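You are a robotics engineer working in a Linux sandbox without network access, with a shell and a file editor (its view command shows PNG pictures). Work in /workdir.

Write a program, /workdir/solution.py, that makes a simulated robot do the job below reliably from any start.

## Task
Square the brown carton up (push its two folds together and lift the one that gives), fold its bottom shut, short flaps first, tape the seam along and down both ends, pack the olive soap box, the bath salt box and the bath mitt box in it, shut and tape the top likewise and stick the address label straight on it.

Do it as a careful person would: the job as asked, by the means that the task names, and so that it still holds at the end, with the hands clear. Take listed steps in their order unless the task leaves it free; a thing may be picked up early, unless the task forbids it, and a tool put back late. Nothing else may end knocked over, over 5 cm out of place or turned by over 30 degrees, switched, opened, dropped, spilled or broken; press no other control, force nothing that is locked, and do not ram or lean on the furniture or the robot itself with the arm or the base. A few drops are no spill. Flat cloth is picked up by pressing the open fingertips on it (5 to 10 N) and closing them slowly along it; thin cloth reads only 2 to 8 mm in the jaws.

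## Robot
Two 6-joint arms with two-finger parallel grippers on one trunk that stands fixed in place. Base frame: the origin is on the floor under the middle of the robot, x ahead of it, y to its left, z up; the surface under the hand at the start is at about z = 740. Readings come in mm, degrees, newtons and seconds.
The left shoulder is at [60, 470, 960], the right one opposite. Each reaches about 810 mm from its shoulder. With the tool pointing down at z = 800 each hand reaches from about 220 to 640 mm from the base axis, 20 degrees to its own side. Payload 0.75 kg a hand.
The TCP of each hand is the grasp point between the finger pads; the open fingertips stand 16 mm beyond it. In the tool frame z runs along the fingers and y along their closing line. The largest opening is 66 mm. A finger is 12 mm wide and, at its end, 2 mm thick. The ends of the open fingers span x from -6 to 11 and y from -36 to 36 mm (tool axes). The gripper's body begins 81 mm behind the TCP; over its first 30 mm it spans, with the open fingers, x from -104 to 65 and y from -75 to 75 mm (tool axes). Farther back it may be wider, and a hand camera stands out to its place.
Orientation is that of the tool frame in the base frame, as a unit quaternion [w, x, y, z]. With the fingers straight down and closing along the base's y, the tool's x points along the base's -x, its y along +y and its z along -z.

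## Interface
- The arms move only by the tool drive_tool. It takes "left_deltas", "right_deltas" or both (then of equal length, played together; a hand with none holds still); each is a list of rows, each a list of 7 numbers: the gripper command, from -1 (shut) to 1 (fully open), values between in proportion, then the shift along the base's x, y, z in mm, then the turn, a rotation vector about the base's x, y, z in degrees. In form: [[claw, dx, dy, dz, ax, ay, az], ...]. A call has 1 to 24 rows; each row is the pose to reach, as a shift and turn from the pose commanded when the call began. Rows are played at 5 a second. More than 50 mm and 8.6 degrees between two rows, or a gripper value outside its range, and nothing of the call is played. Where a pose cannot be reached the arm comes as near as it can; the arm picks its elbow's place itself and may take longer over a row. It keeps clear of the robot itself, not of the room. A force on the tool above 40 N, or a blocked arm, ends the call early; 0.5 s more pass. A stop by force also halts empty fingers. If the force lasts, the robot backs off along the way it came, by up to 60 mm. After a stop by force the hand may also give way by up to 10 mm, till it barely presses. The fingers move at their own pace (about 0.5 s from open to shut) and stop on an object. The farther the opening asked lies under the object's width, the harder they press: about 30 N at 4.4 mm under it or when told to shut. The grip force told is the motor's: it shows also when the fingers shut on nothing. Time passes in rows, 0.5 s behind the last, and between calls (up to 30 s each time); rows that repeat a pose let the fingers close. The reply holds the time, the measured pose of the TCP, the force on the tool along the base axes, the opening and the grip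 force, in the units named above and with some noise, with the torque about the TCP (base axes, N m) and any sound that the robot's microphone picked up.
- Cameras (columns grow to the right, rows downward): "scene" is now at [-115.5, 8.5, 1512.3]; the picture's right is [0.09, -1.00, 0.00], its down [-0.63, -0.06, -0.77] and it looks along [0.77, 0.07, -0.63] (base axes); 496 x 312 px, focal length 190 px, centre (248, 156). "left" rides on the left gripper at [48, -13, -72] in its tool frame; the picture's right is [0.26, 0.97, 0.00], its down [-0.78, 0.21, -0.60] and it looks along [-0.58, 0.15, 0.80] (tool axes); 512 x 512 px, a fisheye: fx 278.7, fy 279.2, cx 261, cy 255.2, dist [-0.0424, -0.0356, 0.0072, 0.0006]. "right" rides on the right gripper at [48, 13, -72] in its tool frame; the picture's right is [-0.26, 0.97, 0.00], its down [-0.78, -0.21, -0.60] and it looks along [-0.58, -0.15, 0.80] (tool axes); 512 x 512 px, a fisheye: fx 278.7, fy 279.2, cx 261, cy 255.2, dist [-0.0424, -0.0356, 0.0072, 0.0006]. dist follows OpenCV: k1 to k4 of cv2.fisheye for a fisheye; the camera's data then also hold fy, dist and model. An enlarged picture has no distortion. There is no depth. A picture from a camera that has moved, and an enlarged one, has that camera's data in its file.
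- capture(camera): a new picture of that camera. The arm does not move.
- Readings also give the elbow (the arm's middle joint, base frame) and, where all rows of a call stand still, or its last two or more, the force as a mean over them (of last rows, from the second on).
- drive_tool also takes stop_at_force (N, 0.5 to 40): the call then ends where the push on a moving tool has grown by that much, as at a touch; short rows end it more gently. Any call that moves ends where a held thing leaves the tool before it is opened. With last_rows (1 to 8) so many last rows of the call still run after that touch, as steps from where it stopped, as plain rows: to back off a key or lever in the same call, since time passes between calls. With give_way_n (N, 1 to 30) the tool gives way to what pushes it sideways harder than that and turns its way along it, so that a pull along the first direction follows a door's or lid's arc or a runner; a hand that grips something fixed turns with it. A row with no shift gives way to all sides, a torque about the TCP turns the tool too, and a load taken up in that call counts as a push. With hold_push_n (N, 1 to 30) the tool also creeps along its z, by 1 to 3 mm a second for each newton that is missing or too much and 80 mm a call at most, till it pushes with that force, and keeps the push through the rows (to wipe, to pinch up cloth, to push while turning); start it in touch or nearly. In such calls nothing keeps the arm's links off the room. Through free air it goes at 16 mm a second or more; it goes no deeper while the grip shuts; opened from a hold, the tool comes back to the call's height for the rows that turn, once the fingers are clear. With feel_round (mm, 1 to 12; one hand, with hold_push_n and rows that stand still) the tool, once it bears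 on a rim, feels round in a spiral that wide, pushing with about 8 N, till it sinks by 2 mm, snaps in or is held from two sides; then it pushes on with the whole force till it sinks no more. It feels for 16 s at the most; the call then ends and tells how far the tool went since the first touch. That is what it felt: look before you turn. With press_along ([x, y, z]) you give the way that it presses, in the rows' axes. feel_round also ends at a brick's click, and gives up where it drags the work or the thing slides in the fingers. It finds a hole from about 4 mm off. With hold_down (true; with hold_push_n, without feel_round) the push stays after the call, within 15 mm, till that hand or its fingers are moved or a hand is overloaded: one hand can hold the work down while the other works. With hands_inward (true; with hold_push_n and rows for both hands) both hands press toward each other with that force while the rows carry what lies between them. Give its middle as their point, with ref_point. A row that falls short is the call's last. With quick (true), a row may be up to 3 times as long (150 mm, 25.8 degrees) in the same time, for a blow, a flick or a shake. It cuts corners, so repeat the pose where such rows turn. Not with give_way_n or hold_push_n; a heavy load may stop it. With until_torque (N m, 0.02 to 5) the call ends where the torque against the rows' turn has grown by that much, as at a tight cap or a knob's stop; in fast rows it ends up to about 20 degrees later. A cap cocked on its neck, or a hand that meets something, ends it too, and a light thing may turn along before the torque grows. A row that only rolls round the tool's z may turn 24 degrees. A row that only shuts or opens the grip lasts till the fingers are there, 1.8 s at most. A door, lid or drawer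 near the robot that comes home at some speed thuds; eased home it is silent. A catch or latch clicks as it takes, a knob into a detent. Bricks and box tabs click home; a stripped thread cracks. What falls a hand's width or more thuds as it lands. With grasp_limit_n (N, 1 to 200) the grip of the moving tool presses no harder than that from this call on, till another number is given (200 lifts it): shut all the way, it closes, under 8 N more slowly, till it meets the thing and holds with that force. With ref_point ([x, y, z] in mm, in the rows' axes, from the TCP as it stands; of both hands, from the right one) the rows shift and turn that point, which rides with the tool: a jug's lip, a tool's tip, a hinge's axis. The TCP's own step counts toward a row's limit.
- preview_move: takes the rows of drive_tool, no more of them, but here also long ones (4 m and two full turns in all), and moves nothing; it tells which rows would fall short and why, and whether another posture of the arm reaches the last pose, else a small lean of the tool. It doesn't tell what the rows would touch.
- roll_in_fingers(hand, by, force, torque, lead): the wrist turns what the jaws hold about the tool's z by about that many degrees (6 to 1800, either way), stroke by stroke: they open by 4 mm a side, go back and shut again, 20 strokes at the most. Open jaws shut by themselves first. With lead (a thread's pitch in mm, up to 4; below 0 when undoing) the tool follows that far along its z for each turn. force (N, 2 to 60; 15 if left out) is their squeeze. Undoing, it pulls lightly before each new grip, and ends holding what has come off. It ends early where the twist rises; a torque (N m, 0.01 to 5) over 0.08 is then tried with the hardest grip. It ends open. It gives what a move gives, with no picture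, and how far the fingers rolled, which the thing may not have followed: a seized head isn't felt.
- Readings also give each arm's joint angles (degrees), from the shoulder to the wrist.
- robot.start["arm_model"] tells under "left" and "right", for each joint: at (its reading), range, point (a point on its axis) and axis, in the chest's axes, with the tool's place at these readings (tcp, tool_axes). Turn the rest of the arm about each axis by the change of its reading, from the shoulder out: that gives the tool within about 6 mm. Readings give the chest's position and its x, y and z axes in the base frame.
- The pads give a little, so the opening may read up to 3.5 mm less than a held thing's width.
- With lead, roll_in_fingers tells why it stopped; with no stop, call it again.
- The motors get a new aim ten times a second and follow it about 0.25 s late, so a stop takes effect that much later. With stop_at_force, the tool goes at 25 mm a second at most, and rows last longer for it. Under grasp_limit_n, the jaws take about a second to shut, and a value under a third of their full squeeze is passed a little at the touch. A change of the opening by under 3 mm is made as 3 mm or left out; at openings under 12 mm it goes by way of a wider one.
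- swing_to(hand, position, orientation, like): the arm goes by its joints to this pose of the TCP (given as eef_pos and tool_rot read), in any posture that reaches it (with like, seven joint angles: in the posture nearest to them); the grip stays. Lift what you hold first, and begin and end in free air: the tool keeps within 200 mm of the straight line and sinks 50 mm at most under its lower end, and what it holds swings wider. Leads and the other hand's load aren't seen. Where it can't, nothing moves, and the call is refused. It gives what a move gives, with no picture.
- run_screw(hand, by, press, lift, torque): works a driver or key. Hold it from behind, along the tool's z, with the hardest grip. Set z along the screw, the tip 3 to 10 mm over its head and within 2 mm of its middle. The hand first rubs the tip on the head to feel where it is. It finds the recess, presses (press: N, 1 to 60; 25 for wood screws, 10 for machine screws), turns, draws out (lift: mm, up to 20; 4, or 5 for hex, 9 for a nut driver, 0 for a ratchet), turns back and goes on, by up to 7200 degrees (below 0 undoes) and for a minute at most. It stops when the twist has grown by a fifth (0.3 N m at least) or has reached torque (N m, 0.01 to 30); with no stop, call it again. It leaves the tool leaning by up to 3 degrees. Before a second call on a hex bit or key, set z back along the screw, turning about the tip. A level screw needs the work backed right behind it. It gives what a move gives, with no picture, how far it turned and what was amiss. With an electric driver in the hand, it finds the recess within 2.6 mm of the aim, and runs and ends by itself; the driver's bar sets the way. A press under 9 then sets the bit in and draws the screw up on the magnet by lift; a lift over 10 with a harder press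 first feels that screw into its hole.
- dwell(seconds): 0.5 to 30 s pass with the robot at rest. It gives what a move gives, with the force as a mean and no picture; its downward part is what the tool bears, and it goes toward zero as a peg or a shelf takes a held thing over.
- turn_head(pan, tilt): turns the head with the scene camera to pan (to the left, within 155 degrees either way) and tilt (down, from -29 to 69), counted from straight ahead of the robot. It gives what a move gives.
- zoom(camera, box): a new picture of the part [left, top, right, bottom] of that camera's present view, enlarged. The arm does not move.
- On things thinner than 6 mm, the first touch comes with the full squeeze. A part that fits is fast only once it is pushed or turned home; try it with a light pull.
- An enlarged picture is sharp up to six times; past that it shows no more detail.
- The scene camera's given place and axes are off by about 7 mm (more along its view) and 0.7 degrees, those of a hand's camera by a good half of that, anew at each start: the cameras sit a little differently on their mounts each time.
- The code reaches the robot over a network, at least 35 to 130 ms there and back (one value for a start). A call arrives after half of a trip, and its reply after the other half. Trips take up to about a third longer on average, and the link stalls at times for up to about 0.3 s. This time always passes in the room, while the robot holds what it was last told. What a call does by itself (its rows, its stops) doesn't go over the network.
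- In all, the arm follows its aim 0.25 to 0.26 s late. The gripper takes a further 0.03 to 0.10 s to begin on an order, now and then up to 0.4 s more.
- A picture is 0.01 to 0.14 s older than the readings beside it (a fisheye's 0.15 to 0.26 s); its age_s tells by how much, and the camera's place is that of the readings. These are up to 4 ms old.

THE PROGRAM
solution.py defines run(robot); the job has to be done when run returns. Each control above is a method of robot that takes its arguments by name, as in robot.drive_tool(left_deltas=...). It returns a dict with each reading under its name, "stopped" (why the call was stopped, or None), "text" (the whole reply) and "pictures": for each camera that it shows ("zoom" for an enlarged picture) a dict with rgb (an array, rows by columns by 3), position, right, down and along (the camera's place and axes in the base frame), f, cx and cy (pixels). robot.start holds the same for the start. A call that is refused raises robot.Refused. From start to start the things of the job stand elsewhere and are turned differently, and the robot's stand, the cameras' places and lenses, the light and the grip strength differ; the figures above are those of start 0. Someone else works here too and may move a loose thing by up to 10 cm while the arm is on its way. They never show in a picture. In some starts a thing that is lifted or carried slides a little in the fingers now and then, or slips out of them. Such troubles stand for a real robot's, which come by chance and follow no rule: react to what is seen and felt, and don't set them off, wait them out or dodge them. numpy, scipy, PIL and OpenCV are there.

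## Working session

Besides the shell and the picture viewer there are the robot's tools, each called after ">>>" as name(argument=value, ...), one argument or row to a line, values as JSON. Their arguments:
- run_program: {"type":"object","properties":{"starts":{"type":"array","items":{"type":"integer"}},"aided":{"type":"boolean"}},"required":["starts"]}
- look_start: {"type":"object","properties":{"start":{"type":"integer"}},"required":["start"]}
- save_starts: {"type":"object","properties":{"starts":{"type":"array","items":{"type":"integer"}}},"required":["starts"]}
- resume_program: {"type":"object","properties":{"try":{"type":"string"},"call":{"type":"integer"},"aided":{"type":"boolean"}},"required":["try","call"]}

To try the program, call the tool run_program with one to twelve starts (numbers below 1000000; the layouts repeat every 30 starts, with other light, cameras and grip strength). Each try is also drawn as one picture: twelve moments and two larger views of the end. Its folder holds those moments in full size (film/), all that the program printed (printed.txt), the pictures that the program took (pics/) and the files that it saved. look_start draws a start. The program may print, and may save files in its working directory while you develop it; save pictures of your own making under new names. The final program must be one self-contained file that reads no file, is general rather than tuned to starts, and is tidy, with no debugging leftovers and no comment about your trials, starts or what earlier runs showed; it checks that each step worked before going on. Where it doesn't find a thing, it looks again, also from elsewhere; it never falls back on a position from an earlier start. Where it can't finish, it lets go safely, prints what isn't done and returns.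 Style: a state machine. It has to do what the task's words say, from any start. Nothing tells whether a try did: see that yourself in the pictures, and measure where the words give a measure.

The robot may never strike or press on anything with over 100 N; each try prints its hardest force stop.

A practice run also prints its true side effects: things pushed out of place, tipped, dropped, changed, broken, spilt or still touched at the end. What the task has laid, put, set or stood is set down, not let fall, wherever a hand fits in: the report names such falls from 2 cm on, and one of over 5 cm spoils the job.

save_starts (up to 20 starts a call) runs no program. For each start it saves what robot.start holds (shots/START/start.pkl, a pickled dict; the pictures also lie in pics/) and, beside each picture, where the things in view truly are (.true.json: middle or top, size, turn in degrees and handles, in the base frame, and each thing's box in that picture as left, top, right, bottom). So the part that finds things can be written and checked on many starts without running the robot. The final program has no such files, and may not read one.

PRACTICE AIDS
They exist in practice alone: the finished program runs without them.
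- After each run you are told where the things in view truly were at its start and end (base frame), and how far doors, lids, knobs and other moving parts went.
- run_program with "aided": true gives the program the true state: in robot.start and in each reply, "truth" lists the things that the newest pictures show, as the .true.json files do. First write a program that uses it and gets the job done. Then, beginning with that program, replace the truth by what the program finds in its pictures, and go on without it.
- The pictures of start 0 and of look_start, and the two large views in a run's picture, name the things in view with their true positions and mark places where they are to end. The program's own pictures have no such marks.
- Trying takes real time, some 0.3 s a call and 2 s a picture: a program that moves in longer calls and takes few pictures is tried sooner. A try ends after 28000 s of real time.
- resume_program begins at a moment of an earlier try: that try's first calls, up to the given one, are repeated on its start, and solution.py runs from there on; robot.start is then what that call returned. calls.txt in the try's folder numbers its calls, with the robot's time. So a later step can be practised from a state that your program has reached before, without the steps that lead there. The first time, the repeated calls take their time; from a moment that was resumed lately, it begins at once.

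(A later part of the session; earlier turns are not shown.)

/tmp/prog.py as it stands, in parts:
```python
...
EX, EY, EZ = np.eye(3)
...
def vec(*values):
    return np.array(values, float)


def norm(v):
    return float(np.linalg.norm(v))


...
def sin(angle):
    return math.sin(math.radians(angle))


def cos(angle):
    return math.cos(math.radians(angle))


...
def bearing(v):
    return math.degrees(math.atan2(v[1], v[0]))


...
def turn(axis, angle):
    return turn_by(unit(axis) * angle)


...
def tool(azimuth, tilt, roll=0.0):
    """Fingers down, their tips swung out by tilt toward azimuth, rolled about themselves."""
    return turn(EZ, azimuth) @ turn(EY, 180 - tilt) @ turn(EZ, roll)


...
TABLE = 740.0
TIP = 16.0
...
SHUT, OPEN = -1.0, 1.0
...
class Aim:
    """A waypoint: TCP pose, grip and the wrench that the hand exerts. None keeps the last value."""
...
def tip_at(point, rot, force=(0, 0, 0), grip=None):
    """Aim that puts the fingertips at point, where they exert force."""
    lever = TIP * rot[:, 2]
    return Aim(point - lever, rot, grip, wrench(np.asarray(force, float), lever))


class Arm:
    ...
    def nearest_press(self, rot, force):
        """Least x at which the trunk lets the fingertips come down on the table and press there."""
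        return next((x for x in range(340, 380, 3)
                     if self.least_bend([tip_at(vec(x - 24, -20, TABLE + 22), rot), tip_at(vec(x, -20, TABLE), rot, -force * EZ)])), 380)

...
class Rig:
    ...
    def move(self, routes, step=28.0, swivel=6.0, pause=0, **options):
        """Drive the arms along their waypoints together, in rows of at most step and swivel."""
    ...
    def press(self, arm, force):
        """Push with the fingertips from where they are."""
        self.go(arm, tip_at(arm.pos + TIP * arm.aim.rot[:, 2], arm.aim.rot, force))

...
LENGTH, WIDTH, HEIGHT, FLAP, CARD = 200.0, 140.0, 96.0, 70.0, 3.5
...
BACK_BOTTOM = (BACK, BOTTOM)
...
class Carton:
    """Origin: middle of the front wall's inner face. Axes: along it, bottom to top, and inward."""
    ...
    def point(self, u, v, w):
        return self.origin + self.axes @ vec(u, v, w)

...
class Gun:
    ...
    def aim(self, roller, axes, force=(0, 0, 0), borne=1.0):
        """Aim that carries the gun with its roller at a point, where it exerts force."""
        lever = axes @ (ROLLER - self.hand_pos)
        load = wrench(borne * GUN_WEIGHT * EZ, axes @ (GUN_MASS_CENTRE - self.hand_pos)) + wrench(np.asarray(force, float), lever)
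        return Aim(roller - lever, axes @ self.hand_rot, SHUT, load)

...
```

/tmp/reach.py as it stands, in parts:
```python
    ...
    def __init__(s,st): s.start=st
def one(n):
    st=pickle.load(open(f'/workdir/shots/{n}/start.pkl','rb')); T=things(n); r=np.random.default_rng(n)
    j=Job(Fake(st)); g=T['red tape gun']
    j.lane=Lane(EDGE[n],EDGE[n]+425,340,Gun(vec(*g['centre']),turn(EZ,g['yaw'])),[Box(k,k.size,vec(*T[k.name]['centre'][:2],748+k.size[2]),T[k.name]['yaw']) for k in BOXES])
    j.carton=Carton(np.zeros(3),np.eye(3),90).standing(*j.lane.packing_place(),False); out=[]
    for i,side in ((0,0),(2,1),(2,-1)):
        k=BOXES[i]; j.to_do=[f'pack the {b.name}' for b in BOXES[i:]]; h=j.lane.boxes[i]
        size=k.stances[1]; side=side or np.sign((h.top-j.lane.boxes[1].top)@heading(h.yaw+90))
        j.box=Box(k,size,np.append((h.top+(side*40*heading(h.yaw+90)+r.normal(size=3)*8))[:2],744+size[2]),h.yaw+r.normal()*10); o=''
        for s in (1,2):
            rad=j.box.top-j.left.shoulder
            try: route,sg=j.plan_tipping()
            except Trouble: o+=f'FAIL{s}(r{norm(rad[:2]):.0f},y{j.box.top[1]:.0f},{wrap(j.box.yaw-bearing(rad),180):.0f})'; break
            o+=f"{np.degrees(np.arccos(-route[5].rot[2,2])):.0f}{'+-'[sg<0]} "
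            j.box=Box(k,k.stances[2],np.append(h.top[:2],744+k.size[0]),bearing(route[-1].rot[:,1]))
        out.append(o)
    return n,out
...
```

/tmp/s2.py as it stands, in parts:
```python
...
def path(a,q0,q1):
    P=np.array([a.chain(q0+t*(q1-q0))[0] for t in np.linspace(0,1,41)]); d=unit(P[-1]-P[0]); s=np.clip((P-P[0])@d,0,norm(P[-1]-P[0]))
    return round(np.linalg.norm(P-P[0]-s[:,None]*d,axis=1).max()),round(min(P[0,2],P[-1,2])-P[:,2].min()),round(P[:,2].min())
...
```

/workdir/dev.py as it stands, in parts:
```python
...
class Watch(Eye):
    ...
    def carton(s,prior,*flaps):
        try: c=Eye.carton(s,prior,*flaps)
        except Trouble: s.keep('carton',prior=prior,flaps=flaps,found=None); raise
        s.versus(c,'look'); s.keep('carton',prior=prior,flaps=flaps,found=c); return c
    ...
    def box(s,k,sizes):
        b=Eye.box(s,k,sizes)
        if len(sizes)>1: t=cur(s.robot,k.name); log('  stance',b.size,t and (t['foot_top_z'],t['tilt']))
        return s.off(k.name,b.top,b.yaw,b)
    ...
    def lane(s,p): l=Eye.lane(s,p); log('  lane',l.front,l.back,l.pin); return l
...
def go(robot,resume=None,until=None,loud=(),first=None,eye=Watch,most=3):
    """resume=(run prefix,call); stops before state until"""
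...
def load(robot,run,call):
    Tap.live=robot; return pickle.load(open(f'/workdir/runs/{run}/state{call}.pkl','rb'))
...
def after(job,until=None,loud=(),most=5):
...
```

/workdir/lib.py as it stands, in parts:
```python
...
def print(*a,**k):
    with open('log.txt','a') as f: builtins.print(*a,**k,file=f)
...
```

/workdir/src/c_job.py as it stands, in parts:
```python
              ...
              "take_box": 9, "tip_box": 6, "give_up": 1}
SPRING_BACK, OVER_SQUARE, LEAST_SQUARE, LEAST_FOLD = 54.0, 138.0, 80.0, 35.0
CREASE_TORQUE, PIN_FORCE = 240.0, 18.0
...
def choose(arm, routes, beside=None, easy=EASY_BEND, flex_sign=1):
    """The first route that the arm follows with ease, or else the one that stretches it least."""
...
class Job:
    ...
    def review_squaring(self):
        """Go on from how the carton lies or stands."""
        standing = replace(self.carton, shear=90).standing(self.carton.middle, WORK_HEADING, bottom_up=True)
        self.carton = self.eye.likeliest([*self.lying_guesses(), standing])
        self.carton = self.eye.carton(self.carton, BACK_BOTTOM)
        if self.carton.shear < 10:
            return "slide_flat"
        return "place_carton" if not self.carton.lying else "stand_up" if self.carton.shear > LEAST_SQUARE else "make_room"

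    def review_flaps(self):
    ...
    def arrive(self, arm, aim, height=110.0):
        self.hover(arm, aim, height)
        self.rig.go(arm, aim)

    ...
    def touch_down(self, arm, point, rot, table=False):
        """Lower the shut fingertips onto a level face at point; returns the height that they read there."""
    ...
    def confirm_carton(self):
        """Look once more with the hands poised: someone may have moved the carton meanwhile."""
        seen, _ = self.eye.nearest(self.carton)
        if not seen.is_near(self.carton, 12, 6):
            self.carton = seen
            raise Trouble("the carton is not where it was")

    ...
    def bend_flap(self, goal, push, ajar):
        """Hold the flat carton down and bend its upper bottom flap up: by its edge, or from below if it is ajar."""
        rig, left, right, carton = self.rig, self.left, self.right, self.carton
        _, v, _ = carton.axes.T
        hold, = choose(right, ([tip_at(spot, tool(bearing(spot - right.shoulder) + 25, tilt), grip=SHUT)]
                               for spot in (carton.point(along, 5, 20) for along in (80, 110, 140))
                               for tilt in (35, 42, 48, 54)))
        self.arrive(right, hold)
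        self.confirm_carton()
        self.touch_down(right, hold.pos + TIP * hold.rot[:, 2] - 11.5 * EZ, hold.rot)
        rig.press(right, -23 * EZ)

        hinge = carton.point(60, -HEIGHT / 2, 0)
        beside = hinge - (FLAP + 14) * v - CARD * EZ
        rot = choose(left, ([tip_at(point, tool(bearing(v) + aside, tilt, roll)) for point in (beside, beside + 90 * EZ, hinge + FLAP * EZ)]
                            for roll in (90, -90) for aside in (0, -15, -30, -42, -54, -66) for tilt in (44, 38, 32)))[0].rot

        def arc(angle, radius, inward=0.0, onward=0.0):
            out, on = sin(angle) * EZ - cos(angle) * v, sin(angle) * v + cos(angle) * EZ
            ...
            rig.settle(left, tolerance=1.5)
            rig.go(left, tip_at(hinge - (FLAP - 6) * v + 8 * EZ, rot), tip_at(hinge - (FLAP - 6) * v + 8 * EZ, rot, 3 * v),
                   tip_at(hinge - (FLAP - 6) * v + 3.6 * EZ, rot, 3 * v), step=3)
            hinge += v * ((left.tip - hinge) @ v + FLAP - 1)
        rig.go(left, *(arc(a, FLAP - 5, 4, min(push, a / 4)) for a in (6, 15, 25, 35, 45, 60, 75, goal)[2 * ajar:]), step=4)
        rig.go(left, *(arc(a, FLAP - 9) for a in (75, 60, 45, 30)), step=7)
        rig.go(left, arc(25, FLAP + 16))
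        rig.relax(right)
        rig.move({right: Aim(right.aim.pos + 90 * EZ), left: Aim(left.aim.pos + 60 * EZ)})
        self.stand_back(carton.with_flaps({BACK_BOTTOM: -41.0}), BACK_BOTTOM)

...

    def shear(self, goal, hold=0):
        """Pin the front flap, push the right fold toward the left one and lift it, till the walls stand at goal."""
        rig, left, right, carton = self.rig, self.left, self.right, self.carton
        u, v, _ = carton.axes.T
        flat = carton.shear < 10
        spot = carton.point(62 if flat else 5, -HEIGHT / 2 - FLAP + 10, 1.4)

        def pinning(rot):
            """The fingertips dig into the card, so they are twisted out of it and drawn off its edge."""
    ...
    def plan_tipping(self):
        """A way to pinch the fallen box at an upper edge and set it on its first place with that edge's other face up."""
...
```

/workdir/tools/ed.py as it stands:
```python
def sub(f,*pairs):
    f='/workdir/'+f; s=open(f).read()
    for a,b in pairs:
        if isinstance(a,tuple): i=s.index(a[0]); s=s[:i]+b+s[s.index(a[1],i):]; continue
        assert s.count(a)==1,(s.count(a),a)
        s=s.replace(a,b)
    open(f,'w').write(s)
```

```bash
cd /workdir && for s in 811171 2 3 7 16 27; do echo "#### $s"; sed -n '/== slide_flat/,$p' runs/111_start$s/log.txt | grep -v "== set_box_in\|== take_box\|== slide" | cut -c1-130 | sed 's/^  //' | tr '\n' '|' | sed 's/toppled/\ntoppled/g; s/stance/\n   stance/g'; echo; done
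```

```text
#### 811171
soap box[59] (604,350) 22 err(1,2) 3|
toppled[65] ('(623,280,758)', 16.0, [740.0, 776.0], 90) w 0.0|
   stance (85, 56, 36) ([740.0, 776.0], 90)|soap box[67] (620,280) 18 err(-3,0) 2|== tip_box @67|gripped[72] ('(626,274,758)', 22.0, [740.0, 776.0], 90) w 56.6|
   stance (56, 36, 85) ([748.0, 833.0], 90)|soap box[85] (624,350) 107 err(5,5) -21|== tip_box @85|gripped[91] ('(622,346,791)', -164.0, [748.0, 834.0], 90) w 35.8|
   stance (85, 36, 56) ([748.0, 804.0], 0)|soap box[107] (600,345) 23 err(0,2) 3|soap box[111] (602,347) 202 err(2,4) 2|gripped[115] ('(600,343,776)', 20.0, [748.0, 804.0], 0) w 36.2|salt box[135] (616,437) 20 err(0,3) 0|
toppled[141] ('(632,382,781)', 6.0, [748.0, 814.0], 0) w 0.0|
   stance (70, 42, 66) ([748.0, 814.0], 0)|salt box[143] (632,385) 8 err(0,3) 2|salt box[147] (632,384) 187 err(0,2) 1|gripped[151] ('(632,382,781)', 7.0, [748.0, 814.0], 0) w 41.3|mitt box[171] (558,499) 20 err(-1,2) 0|
toppled[177] ('(574,450,779)', 17.0, [748.0, 810.0], 0) w 0.0|
   stance (100, 30, 62) ([748.0, 810.0], 0)|mitt box[179] (571,451) 197 err(-3,1) 0|mitt box[183] (575,453) 17 err(1,3) 0|gripped[188] ('(574,449,780)', 17.0, [749.0, 811.0], 0) w 28.8|
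#### 2
soap box[59] (479,315) 98 err(4,5) 0|
toppled[65] ('(545,319,758)', 98.0, [740.0, 776.0], 90) w 0.0|
   stance (85, 56, 36) ([740.0, 776.0], 90)|soap box[67] (547,323) -81 err(2,4) 1|== tip_box @67|gripped[73] ('(541,318,758)', 102.0, [740.0, 776.0], 90) w 56.2|
   stance (56, 36, 85) ([748.0, 833.0], 90)|soap box[90] (488,324) 189 err(10,7) -9|== tip_box @90|gripped[95] ('(479,317,791)', 121.0, [748.0, 834.0], 90) w 35.9|
   stance (85, 36, 56) ([748.0, 804.0], 180)|soap box[112] (482,309) -81 err(4,5) 1|soap box[116] (483,310) 100 err(5,6) 2|gripped[119] ('(477,304,776)', -82.0, [748.0, 804.0], 180) w 35.9|salt box[135] (397,344) 99 err(4,5) 1|salt box[139] (397,344) 99 err(4,5) 1|gripped[142] ('(393,339,781)', 98.0, [748.0, 814.0], 0) w 41.4|mitt box[157] (325,298) 98 err(5,4) -0|[161] drive L p(293,293,888) e[-2.6 -1.8 -1. ] F(0,0,-6) w0.0 heard: thud, thud|
toppled[163] ('(330,125,15)', 0.0, [0.0, 30.0], 90) w 0.0|!! take box: the bath mitt box is not to be seen|== recover @170|!! take box: the bath mitt box is not to be seen|== recover @180|!! take box: the bath mitt box is not to be seen|== recover @190|!! take box: the bath mitt box is not to be seen|== recover @200|!! NOT TAKEN bath mitt box|
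#### 3
soap box[59] (397,373) 48 err(2,-2) -0|soap box[63] (397,374) 47 err(2,-1) -1|gripped[66] ('(395,375,776)', -132.0, [748.0, 804.0], 0) w 35.8|salt box[85] (429,292) 46 err(3,-1) -2|salt box[89] (428,291) 46 err(2,-2) -2|gripped[92] ('(426,293,781)', -132.0, [748.0, 814.0], 0) w 41.4|mitt box[110] (509,265) 227 err(2,-2) -1|
toppled[116] ('(560,220,755)', -132.0, [740.0, 770.0], 90) w 0.0|
   stance (100, 62, 30) ([740.0, 770.0], 90)|mitt box[118] (560,216) 48 err(0,-4) -0|== tip_box @118|gripped[124] ('(563,220,755)', -130.0, [740.0, 770.0], 90) w 60.6|
   stance (62, 30, 100) ([748.0, 848.0], 90)|mitt box[135] (515,269) 159 err(6,0) 83|== tip_box @135|gripped[141] ('(511,271,799)', 67.0, [748.0, 849.0], 90) w 29.1|
   stance (100, 30, 62) ([748.0, 810.0], 180)|mitt box[156] (516,271) 67 err(2,-1) -2|mitt box[160] (517,270) 66 err(3,-2) -3|gripped[163] ('(514,272,779)', 69.0, [748.0, 810.0], 180) w 28.8|
#### 7
soap box[59] (368,538) 52 err(-9,-4) -2|
toppled[65] ('(320,590,758)', -129.0, [740.0, 776.0], 90) w 0.0|
   stance (85, 56, 36) ([740.0, 776.0], 90)|soap box[67] (309,581) 52 err(-11,-9) 1|== tip_box @67|gripped[74] ('(326,585,758)', -133.0, [740.0, 776.0], 90) w 56.7|
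   stance (56, 36, 85) ([748.0, 833.0], 90)|soap box[91] (380,549) -38 err(-5,-1) 14|== tip_box @91|gripped[96] ('(386,551,790)', -127.0, [748.0, 833.0], 90) w 35.7|
   stance (85, 36, 56) ([748.0, 804.0], 0)|soap box[114] (369,528) 50 err(-8,-5) -1|soap box[118] (368,528) 51 err(-9,-5) 0|gripped[121] ('(379,531,776)', 51.0, [748.0, 804.0], 0) w 35.7|salt box[137] (409,461) 53 err(-7,-3) -1|
toppled[143] ('(371,501,781)', -134.0, [748.0, 814.0], 0) w 0.0|
   stance (70, 42, 66) ([748.0, 814.0], 0)|salt box[145] (364,498) 47 err(-7,-3) 1|salt box[149] (363,498) 47 err(-8,-3) 1|gripped[152] ('(373,499,781)', -133.0, [748.0, 814.0], 0) w 41.4|mitt box[168] (491,443) 53 err(-8,-3) -1|
toppled[174] ('(556,405,755)', -126.0, [740.0, 770.0], 90) w 0.0|
   stance (100, 62, 30) ([740.0, 770.0], 90)|mitt box[176] (545,400) 54 err(-11,-5) 0|== tip_box @176|gripped[182] ('(573,407,755)', -126.0, [740.0, 770.0], 90) w 65.9|!! tip box: the bath mitt box is not between the fingers|== recover @182|
   stance (100, 62, 30) ([740.0, 770.0], 90)|mitt box[187] (563,404) 54 err(-10,-3) 0|== tip_box @187|gripped[192] ('(575,407,755)', -124.0, [740.0, 770.0], 90) w 60.7|
   stance (62, 30, 100) ([748.0, 848.0], 90)|mitt box[204] (498,446) 144 err(-5,2) -16|== tip_box @204|gripped[209] ('(504,445,798)', 54.0, [748.0, 848.0], 90) w 29.0|
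   stance (100, 30, 62) ([748.0, 810.0], 0)|mitt box[225] (491,433) 53 err(-8,-2) 0|mitt box[229] (493,434) 53 err(-6,-1) -0|gripped[232] ('(500,435,779)', -127.0, [748.0, 810.0], 1) w 29.0|
#### 16
soap box[59] (437,398) 12 err(6,-3) 1|
toppled[65] ('(418,470,758)', -170.0, [740.0, 776.0], 90) w 0.0|
   stance (85, 56, 36) ([740.0, 776.0], 90)|soap box[67] (423,465) 192 err(5,-5) 2|== tip_box @67|gripped[72] ('(419,465,758)', -173.0, [740.0, 776.0], 90) w 57.1|
   stance (56, 36, 85) ([748.0, 833.0], 90)|soap box[89] (461,410) 106 err(10,0) 31|== tip_box @89|gripped[94] ('(454,411,791)', -152.0, [748.0, 833.0], 90) w 35.8|
   stance (85, 36, 56) ([748.0, 804.0], 180)|soap box[110] (443,399) 13 err(7,-2) 1|soap box[114] (444,400) 13 err(8,-1) 1|gripped[117] ('(436,401,776)', -168.0, [748.0, 804.0], 180) w 35.9|salt box[134] (413,314) 12 err(6,-2) 0|
toppled[140] ('(395,376,781)', -171.0, [748.0, 814.0], 0) w 0.0|
   stance (70, 42, 66) ([748.0, 814.0], 0)|salt box[142] (402,374) 190 err(7,-2) 1|salt box[146] (401,374) 190 err(6,-2) 0|gripped[149] ('(395,377,781)', -170.0, [748.0, 814.0], 0) w 41.4|mitt box[166] (463,245) 11 err(6,-2) 0|
toppled[172] ('(471,182,759)', -169.0, [740.0, 777.0], 83) w 0.0|
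   stance (100, 62, 30) ([740.0, 777.0], 83)|mitt box[174] (476,180) 192 err(5,-2) 1|== tip_box @174|!! tip box: the fallen bath mitt box is out of reach|== recover @174|
   stance (100, 62, 30) ([740.0, 777.0], 83)|mitt box[177] (477,180) 192 err(6,-2) 1|== tip_box @177|!! tip box: the fallen bath mitt box is out of reach|== recover @177|
   stance (100, 62, 30) ([740.0, 777.0], 83)|mitt box[180] (476,180) 192 err(5,-2) 0|== tip_box @180|!! tip box: the fallen bath mitt box is out of reach|== recover @180|
   stance (100, 62, 30) ([740.0, 777.0], 83)|mitt box[183] (477,180) 192 err(6,-2) 1|== tip_box @183|!! tip box: the fallen bath mitt box is out of reach|== recover @183|!! NOT TAKEN bath mitt box|
#### 27
soap box[59] (501,552) 172 err(-1,-1) 2|
toppled[65] ('(516,625,758)', 172.0, [740.0, 776.0], 90) w 0.0|
   stance (85, 56, 36) ([740.0, 776.0], 90)|soap box[67] (512,622) 174 err(-4,-3) 2|== tip_box @67|gripped[72] ('(515,618,758)', 178.0, [740.0, 776.0], 90) w 56.5|
   stance (85, 56, 36) ([748.0, 784.0], 90)|soap box[87] (481,557) -8 err(2,1) -0|== tip_box @87|gripped[92] ('(480,552,766)', 174.0, [748.0, 784.0], 90) w 56.0|
   stance (56, 36, 85) ([748.0, 833.0], 90)|soap box[110] (505,550) 81 err(2,2) 6|== tip_box @110|gripped[115] ('(506,547,791)', -7.0, [748.0, 834.0], 90) w 36.0|
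   stance (85, 36, 56) ([748.0, 804.0], 180)|soap box[131] (503,551) 172 err(-1,-2) 1|soap box[135] (502,551) -6 err(-2,-2) 3|gripped[138] ('(503,549,776)', 173.0, [748.0, 804.0], 180) w 35.8|salt box[156] (451,479) 175 err(0,0) 1|
toppled[162] ('(454,532,781)', 180.0, [748.0, 814.0], 0) w 0.0|
   stance (70, 42, 66) ([748.0, 814.0], 0)|salt box[164] (454,531) 182 err(0,-1) 2|salt box[168] (453,531) 180 err(-1,-1) 0|gripped[171] ('(454,529,781)', 180.0, [748.0, 814.0], 0) w 41.8|mitt box[189] (470,401) 170 err(-1,0) 0|
toppled[195] ('(462,332,755)', 171.0, [740.0, 770.0], 90) w 0.0|
   stance (100, 62, 30) ([740.0, 770.0], 90)|mitt box[197] (458,331) 172 err(-4,-1) 1|== tip_box @197|gripped[202] ('(464,334,755)', 171.0, [740.0, 771.0], 90) w 60.5|
   stance (62, 30, 100) ([748.0, 848.0], 90)|mitt box[216] (479,404) -82 err(3,2) -3|== tip_box @216|gripped[222] ('(478,402,798)', 8.0, [748.0, 849.0], 90) w 29.0|
   stance (100, 30, 62) ([748.0, 810.0], 0)|mitt box[238] (475,398) -9 err(-1,0) 0|mitt box[242] (477,399) -8 err(1,1) 1|gripped[246] ('(476,397,779)', -9.0, [748.0, 810.0], 0) w 29.0|
```

```bash
cd /workdir && cat > /tmp/r3.py <<'E'
import sys; sys.path.insert(0,'/workdir/tools')
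from rec import *
class F: start=None
j=load(F,'111_start16',174); g0=Carton.gap
for slack in (0,8,16,24,32):
    Carton.gap=lambda c,a:g0(c,a)+slack
    try:
        r,s=j.plan_tipping(); top,run,across=j.seam
        d=min(np.min(np.linalg.norm(np.maximum(np.abs(np.column_stack([(P:=a.pos+HAND_CORNERS@a.rot.T-j.carton.middle)@run,P@across,P[:,2]-35]))-(104,74,85),0),axis=1)) for a in r)
        print(slack,'ok',round(np.degrees(np.arccos(-r[5].rot[2,2]))),'corner gap',round(d))
    except Trouble as e: print(slack,e)
print(j.carton.middle,j.box.top,j.box.yaw)
E
python3 /tmp/r3.py; sed 's/^def one(n):/g0=Carton.gap; Carton.gap=lambda c,a:g0(c,a)+16\ndef one(n):/' /tmp/reach.py > /tmp/reach3.py; python3 /tmp/reach3.py | grep FAIL
```

```text
0 the fallen bath mitt box is out of reach
8 the fallen bath mitt box is out of reach
16 the fallen bath mitt box is out of reach
24 ok 15 corner gap 0
32 ok 25 corner gap 0
[360.   25.  789.8] [476.2 179.9 774. ] 191.75
9 ['FAIL1(r525,y154,33)', '15+ 65+ ', '35- 65+ ']
11 ['15+ 45+ ', 'FAIL1(r532,y166,33)', '35- 45+ ']
15 ['FAIL1(r329,y231,12)', '35+ 45- ', '45- 45- ']
24 ['FAIL1(r640,y471,-80)', '45+ 45+ ', '45+ 45+ ']
28 ['FAIL1(r577,y383,-82)', '45+ 45+ ', '45+ 45+ ']
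```

```bash
cd /workdir && python3 - <<'E'
import sys; sys.path.insert(0,'/workdir/tools')
from ed import sub
sub('src/c_job.py',
(('        """Hold the flat carton down and bend','        rig.press(right, -23 * EZ)'),
'''        """Hold the carton down flat and bend its upper bottom flap up: by its edge, or from below if it is ajar."""
        rig, left, right, carton = self.rig, self.left, self.right, self.carton
        u, v, _ = carton.axes.T
        rises = [WIDTH * ((cos(angle) - 1) * u + sin(angle) * EZ) for angle in (*np.arange(carton.shear, 10, -10), 0)]
        flattening = choose(right, ([tip_at(spot + rise, tool(bearing(spot - right.shoulder) + 25, tilt), grip=SHUT) for rise in rises]
                                    for spot in (carton.point(along, 5, 20) for along in (80, 110, 140))
                                    for tilt in (35, 42, 48, 54)))
        self.arrive(right, flattening[0])
        self.confirm_carton()
        for hold in flattening[1:]:
            rig.go(right, hold, step=7)
        self.touch_down(right, right.aim.pos + TIP * right.aim.rot[:, 2] - 11.5 * EZ, right.aim.rot)
'''),
("rig.move({right: Aim(right.aim.pos + 90 * EZ), left: Aim(left.aim.pos + 60 * EZ)})","rig.move({right: Aim(right.aim.pos + rises[0] + 90 * EZ), left: Aim(left.aim.pos + (rises[0][2] + 60) * EZ)})"),
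('''    def shear(self, goal, hold=0):''','''    def raise_flap_again(self):
        """The flap has been pushed down while the carton was opened."""
        self.bend_flap(96, 5, ajar=self.carton.flaps[BACK_BOTTOM] < -15)
        return "review_squaring"

    def shear(self, goal, hold=0):'''),
('''        return "place_carton" if not self.carton.lying else "stand_up" if self.carton.shear > LEAST_SQUARE else "make_room"
''','''        if not self.carton.lying:
            return "place_carton"
        if self.carton.flaps[BACK_BOTTOM] > -LEAST_RAISE:
            return "raise_flap_again"
        return "stand_up" if self.carton.shear > LEAST_SQUARE else "make_room"
'''),
("SPRING_BACK, OVER_SQUARE, LEAST_SQUARE, LEAST_FOLD = 54.0, 138.0, 80.0, 35.0","SPRING_BACK, OVER_SQUARE, LEAST_SQUARE, LEAST_FOLD, LEAST_RAISE = 54.0, 138.0, 80.0, 35.0, 25.0"))
E
cat > solution.py <<'E'
import sys; sys.path.insert(0,'/workdir')
from dev import *
def run(robot):
    job=go(robot,until='survey')
    job.lane=job.eye.lane(job.left.nearest_press(tool(0,44,90),PIN_FORCE))
    job.carton=Carton(vec(460,30,TABLE+CARD),turn(EZ,-90),43.0); job.state=job.review='review_squaring'
    after(job,until='take_gun',most=4)
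E
python3 -c "import dev" && grep -h -A1 "calib" runs/10[348]_*/log.txt | grep look | grep -o "th=[0-9]* B([-0-9,]*)" | sort | uniq -c | sort -rn | head -20
```

```text
      6 th=32 B(0,0,-36,0)
      2 th=42 B(0,0,-39,0)
      1 th=43 B(0,0,-36,0)
      1 th=42 B(0,0,-36,0)
      1 th=41 B(0,0,-36,0)
      1 th=35 B(0,0,-39,0)
      1 th=34 B(0,0,-39,0)
      1 th=34 B(0,0,-36,0)
      1 th=31 B(0,0,-36,0)
      1 th=30 B(0,0,-42,0)
      1 th=30 B(0,0,-36,0)
      1 th=29 B(0,0,-51,0)
```

>>> resume_program(
  try="110_start503885",
  call=183,
  aided=true,
)

```text
start 503885: the program ran to its end; ended at 701 s after 256 calls; force stops 0; side effects: none; picture: runs/112_start503885/film.png
truly, at the start (base frame, mm): brown carton middle [410.0, 78.0, 742.0], turned -97.0 degrees; olive soap box middle [418.0, 435.0, 776.0], turned 142.0 degrees; brown carton inside top [368.0, 83.0, 813.0], turned -97.0 degrees; bath salt box middle [339.0, 397.0, 781.0], turned 142.0 degrees; bath mitt box middle [319.0, 314.0, 779.0], turned 142.0 degrees; address label middle [405.0, -412.0, 815.0], turned -83.0 degrees; brown carton back bottom flap middle [310.0, -51.0, 751.0], turned to 0.0 degrees (shut 90.0, open 0.0); brown carton back wall middle [394.0, -61.0, 751.0], turned to 178.0 degrees (shut 90.0, open 0.0); brown carton back top flap middle [477.0, -71.0, 751.0], turned to 0.0 degrees (shut 90.0, open 0.0); brown carton front bottom flap middle [327.0, 88.0, 742.0], turned to 0.0 degrees (shut 90.0, open 0.0); brown carton left bottom flap middle [334.0, 117.0, 748.0], turned to 0.0 degrees (shut 90.0, open 0.0); brown carton left wall middle [413.0, 108.0, 748.0], turned to 2.0 degrees (shut 90.0, open 0.0); red tape gun middle [424.0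, -241.0, 769.0], turned 3.0 degrees; gift board middle [355.0, 385.0, 744.0], turned 142.0 degrees; brown carton front top flap middle [493.0, 68.0, 742.0], turned to 0.0 degrees (shut 90.0, open 0.0); brown carton left top flap middle [493.0, 98.0, 748.0], turned to 0.0 degrees (shut 90.0, open 0.0)
truly, at the end (base frame, mm): brown carton middle [321.0, -68.0, 859.0], turned -28.0 degrees; olive soap box middle [418.0, 435.0, 776.0], turned 142.0 degrees; brown carton inside top [355.0, -5.0, 901.0], turned -28.0 degrees; bath salt box middle [339.0, 397.0, 781.0], turned 142.0 degrees; bath mitt box middle [319.0, 314.0, 779.0], turned 142.0 degrees; address label middle [405.0, -412.0, 815.0], turned -83.0 degrees
truly, parts that move: brown carton back bottom flap turns from 90 (shut) to 0 (open) degrees: 0 at the start, -110.9 to 90.3 on the way, 44.4 at the end; brown carton back wall turns from 90 (shut) to 0 (open) degrees: 178 at the start, 45 to 178 on the way, 91.2 at the end; brown carton back top flap turns from 90 (shut) to 0 (open) degrees: 0 at the start, -1.4 to 1.5 on the way, 0.1 at the end; brown carton front bottom flap turns from 90 (shut) to 0 (open) degrees: 0 at the start, -1.5 to 90.6 on the way, 52.5 at the end; brown carton left bottom flap turns from 90 (shut) to 0 (open) degrees: 0 at the start, -1.4 to 123.1 on the way, 87.8 at the end; brown carton left wall turns from 90 (shut) to 0 (open) degrees: 2 at the start, 2 to 135 on the way, 88.8 at the end; brown carton front top flap turns from 90 (shut) to 0 (open) degrees: 0 at the start, -1.8 to 0.9 on the way, 0.2 at the end; brown carton left top flap turns from 90 (shut) to 0 (open) degrees: 0 at the start, -1.2 to 0 on the way, -1.1 at the end
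```

```bash
cd /workdir; cut -c1-170 runs/112_start503885/log.txt | head -70
```

```text
== calibrate @0
  calib [18, 20] [0.4 0.1 0.1 0.9 1.6 1.7] [-0.8 -0.1 -0.   2.  -0.4 -2.1] [ 1.2  0.1  0.  -2.4 -0.9  0. ] []
== survey @44
  tape gun[47] (430,-240) 2 None
  soap box[49] (421,435) 142 err(3,0) 0
  salt box[51] (341,397) -39 err(2,0) -1
  mitt box[53] (322,313) 142 err(3,-1) 0
  lane 224.0 676.0 358
== review_squaring @53
  wide[55] mid(458,94,793) u-88 uz=0 vz=0 th=46 B(0,0,0,0) T(0,0,0,0)  err(3,-3,0) yaw-0 tilt0
  look[56] mid(458,94,793) u-88 uz=0 vz=0 th=46 B(0,0,9,0) T(0,0,0,0)  err(3,-3,0) yaw-0 tilt0
== raise_flap_again @56
  conf[59] mid(458,94,793) u-88 uz=0 vz=0 th=46 B(0,0,9,0) T(0,0,0,0)  ERR(3,0,2) yaw-0 th2 
  wide[89] mid(469,73,754) u-90 uz=0 vz=0 th=8 B(0,0,-24,0) T(0,0,0,0)  err(6,0,0) yaw0 tilt0
  look[89] mid(469,73,754) u-90 uz=0 vz=0 th=8 B(0,0,-24,0) T(0,0,0,0)  err(6,0,0) yaw0 tilt0
== review_squaring @89
  wide[91] mid(471,73,752) u-90 uz=0 vz=0 th=7 B(0,0,-24,0) T(0,0,0,0)  err(7,0,0) yaw1 tilt0
  look[92] mid(471,73,752) u-90 uz=0 vz=0 th=7 B(0,0,12,0) T(0,0,0,0)  err(7,0,0) yaw1 tilt0
== slide_flat @92
  conf[95] mid(471,73,752) u-90 uz=0 vz=0 th=7 B(0,0,12,0) T(0,0,0,0)  ERR(8,1,-2) yaw1 th-1 {(2, -1): 40}
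  conf[103] mid(464,73,752) u-90 uz=0 vz=0 th=7 B(0,0,12,0) T(0,0,0,0)  ERR(0,1,6) yaw1 th5 {(2, -1): 40}
  look[112] mid(486,47,746) u-88 uz=0 vz=0 th=2 B(0,0,12,0) T(0,0,0,0)  err(13,0,0) yaw2 tilt0
== slide_flat @112
== raise_flap @112
  shadow 1.6
== raise_flap_further @113
  conf[116] mid(482,46,746) u-89 uz=0 vz=0 th=2 B(0,0,12,0) T(0,0,0,0)  ERR(11,-1,-5) yaw1 th-4 {(2, -1): 40}
  look[132] mid(486,43,746) u-92 uz=0 vz=0 th=2 B(0,0,-54,0) T(0,0,0,0)  err(10,-1,0) yaw2 tilt0
== open_carton @132
  pin 379 -18
  conf[135] mid(491,43,746) u-90 uz=0 vz=0 th=2 B(0,0,-54,0) T(0,0,0,0)  ERR(17,-1,-8) yaw2 th-6 
  pushed[155] mid(476,129,813) u-92 uz=-0 vz=0 th=99 B(0,-3,-58,-1) T(0,1,-1,0)
  calib [18, 20] [0.4 0.1 0.1 1.2 1.7 1.6] [-0.8 -0.1 -0.   2.  -0.4 -2.1] [ 1.1  0.2  0.  -2.4 -1.  -0.1] [np.float64(-0.0), np.float64(0.2)]
  look[162] mid(474,67,792) u-92 uz=0 vz=0 th=44 B(0,0,-57,0) T(0,0,0,0)  err(4,-2,0) yaw0 tilt0
== make_room @162
  conf[165] mid(474,67,792) u-92 uz=0 vz=0 th=44 B(0,0,-57,0) T(0,0,0,0)  ERR(3,0,1) yaw0 th2 
  carried[169] mid(466,-28,805) u-90 uz=-0 vz=-5 th=48 B(0,-1,-52,-1) T(0,1,-1,-1)
  look[175] mid(474,-24,791) u-90 uz=0 vz=0 th=43 B(0,0,-57,0) T(0,0,0,0)  err(3,-1,0) yaw0 tilt0
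== make_room @175
== square @175
  pin 366 0
  conf[178] mid(474,-24,791) u-90 uz=0 vz=0 th=43 B(0,0,-57,0) T(0,0,0,0)  ERR(3,0,1) yaw0 th2 
  pushed[191] mid(473,87,793) u-89 uz=0 vz=-0 th=135 B(0,-1,-57,-1) T(0,1,-1,0)
  look[198] mid(476,43,813) u-87 uz=0 vz=0 th=90 B(0,0,-54,0) T(0,0,0,0)  err(6,3,0) yaw1 tilt0
== stand_up @198
  conf[201] mid(476,44,813) u-87 uz=0 vz=0 th=89 B(0,0,-54,0) T(0,0,0,0)  ERR(6,2,0) yaw0 th-3 
  carried[206] mid(357,6,916) u-30 uz=0 vz=-81 th=87 B(0,-1,-62,-1) T(0,1,-1,-1)
  look[211] mid(357,-2,859) u-30 uz=0 vz=-90 th=86 B(0,0,-54,0) T(0,0,0,0)  err(0,1,0) yaw0 tilt90
== place_carton @211
== fold_short_flaps @211
  conf[214] mid(356,-4,859) u-30 uz=0 vz=-90 th=86 B(0,0,-54,0) T(0,0,0,0)  ERR(0,-2,0) yaw0 th-1 
  short 4.205045807467885 0.5606374244835366
  shortz 2.793152679786317 4.045173469704082
  shorts[218] mid(356,-2,859) u-30 uz=0 vz=-90 th=87 B(-2,110,-54,122) T(-1,1,0,-1)
  glimpse 509
  glim[219] mid(357,-3,859) u-29 uz=0 vz=-90 th=86 B(0,110,-54,110) T(0,0,0,0)  ERR(1,-2,0) yaw1 th-1 {(3, -1): -12}
== hand_over @219
  folded[222] mid(356,-1,859) u-30 uz=-0 vz=-90 th=87 B(-2,110,-54,110) T(-2,1,1,-1)
  glimpse 660
  glim[224] mid(365,-6,859) u-32 uz=0 vz=-90 th=88 B(0,110,-54,68) T(0,0,0,0)  ERR(5,-2,-3) yaw-3 th1 
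  over[227] mid(359,-3,862) u-30 uz=-2 vz=-88 th=87 B(-2,111,-54,103) T(-1,1,1,-1)
  held[230] mid(357,-5,859) u-28 uz=-0 vz=-90 th=88 B(-2,97,-54,96) T(-1,1,1,-1)
  glimpse 645
  glim[231] mid(359,-6,859) u-28 uz=0 vz=-90 th=87 B(0,96,-54,104) T(0,0,0,0)  ERR(2,-2,0) yaw1 th-1 {(3, -1): 8}
== fold_near_flap @231
  edge [-1.1  0.1 -1.1]
  half [-0.8  0.8 -1.9]
  near 4.434461978371928
  glimpse 1141
  glim[243] mid(358,-8,859) u-28 uz=0 vz=-90 th=87 B(88,90,-54,90) T(0,0,0,0)  ERR(2,-1,0) yaw1 th-1 
```

```bash
cd /workdir && ls && ls runs | tail -30 && wc -l src/* && cat tools/build.py && cat tools/dryall.sh
```

```text
__pycache__
dev.py
lib.py
lib2.py
pics
runs
shots
solution.py
src
start0
tools
v
108_start661026
108_start839212
108_start90126
109_start212430
109_start691126
109_start753708
109_start782306
109_start840881
109_start855475
109_start894879
109_start946648
109_start989249
109_start989763
110_start273557
110_start298990
110_start411469
110_start434487
110_start503885
110_start619962
110_start731422
110_start811171
110_start837692
110_start948396
111_start16
111_start2
111_start27
111_start3
111_start7
111_start811171
112_start503885
   524 src/a_base.py
   292 src/b_model.py
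   504 src/c_eye.py
  1271 src/c_job.py
  2591 total
"""build.py [dev] : write solution.py, stand-alone or as the dev stub"""
import sys,glob,re
if sys.argv[1:]:
    open('/workdir/solution.py','w').write("import sys; sys.path.insert(0,'/workdir')\nfrom dev import *\ndef run(robot): go(robot,most=5)\n")
else:
    s=''.join(open(f).read() for f in sorted(glob.glob('/workdir/src/[a-z]_*.py')))
    s=''.join(l for l in s.splitlines(True) if not re.match(r'\s*(note(_gun|_box|_label)?\(self|print\("  )',l))
    compile(s,'solution.py','exec'); open('/workdir/solution.py','w').write(s.rstrip()+'\n')
#!/bin/bash
cd /workdir; OMP_NUM_THREADS=1 python3 tools/dry2.py $(seq 0 14) > /tmp/d1 & OMP_NUM_THREADS=1 python3 tools/dry2.py $(seq 15 29) > /tmp/d2; wait; cat /tmp/d1 /tmp/d2 | sed 's/== None @[0-9]*//' | cut -c1-400
```

```bash
cd /workdir; ls runs | sed 's/.*_start//' | sort -n | uniq | tr '\n' ' '
```

```text
0 1 2 3 4 5 6 7 8 9 11 12 14 16 20 21 22 24 27 35 38 40 54 59 25066 51653 52411 56016 84295 90126 108281 136452 139253 144477 155199 173248 191805 199203 202029 209993 211531 212430 221746 241230 273557 276585 289425 291168 293515 295804 298990 310376 313382 314821 318433 335557 343286 347042 351751 372775 380857 382205 390276 402950 409486 411469 434487 456407 465528 478534 501788 503885 513909 523772 543244 546861 565669 573481 573765 575368 595219 607626 618844 619962 631628 635477 640485 644232 654048 661026 675560 683502 691126 692404 708420 714687 725054 731422 732187 736674 743290 751740 752422 753708 759824 761149 764502 767153 767178 769517 770562 782306 785010 786900 789148 793783 803960 808482 809200 811171 832894 834370 835313 837692 839212 840302 840881 855475 892814 894879 895488 895525 929274 931753 943639 946648 948381 948396 956207 965516 973460 987414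 989249 989763 
```

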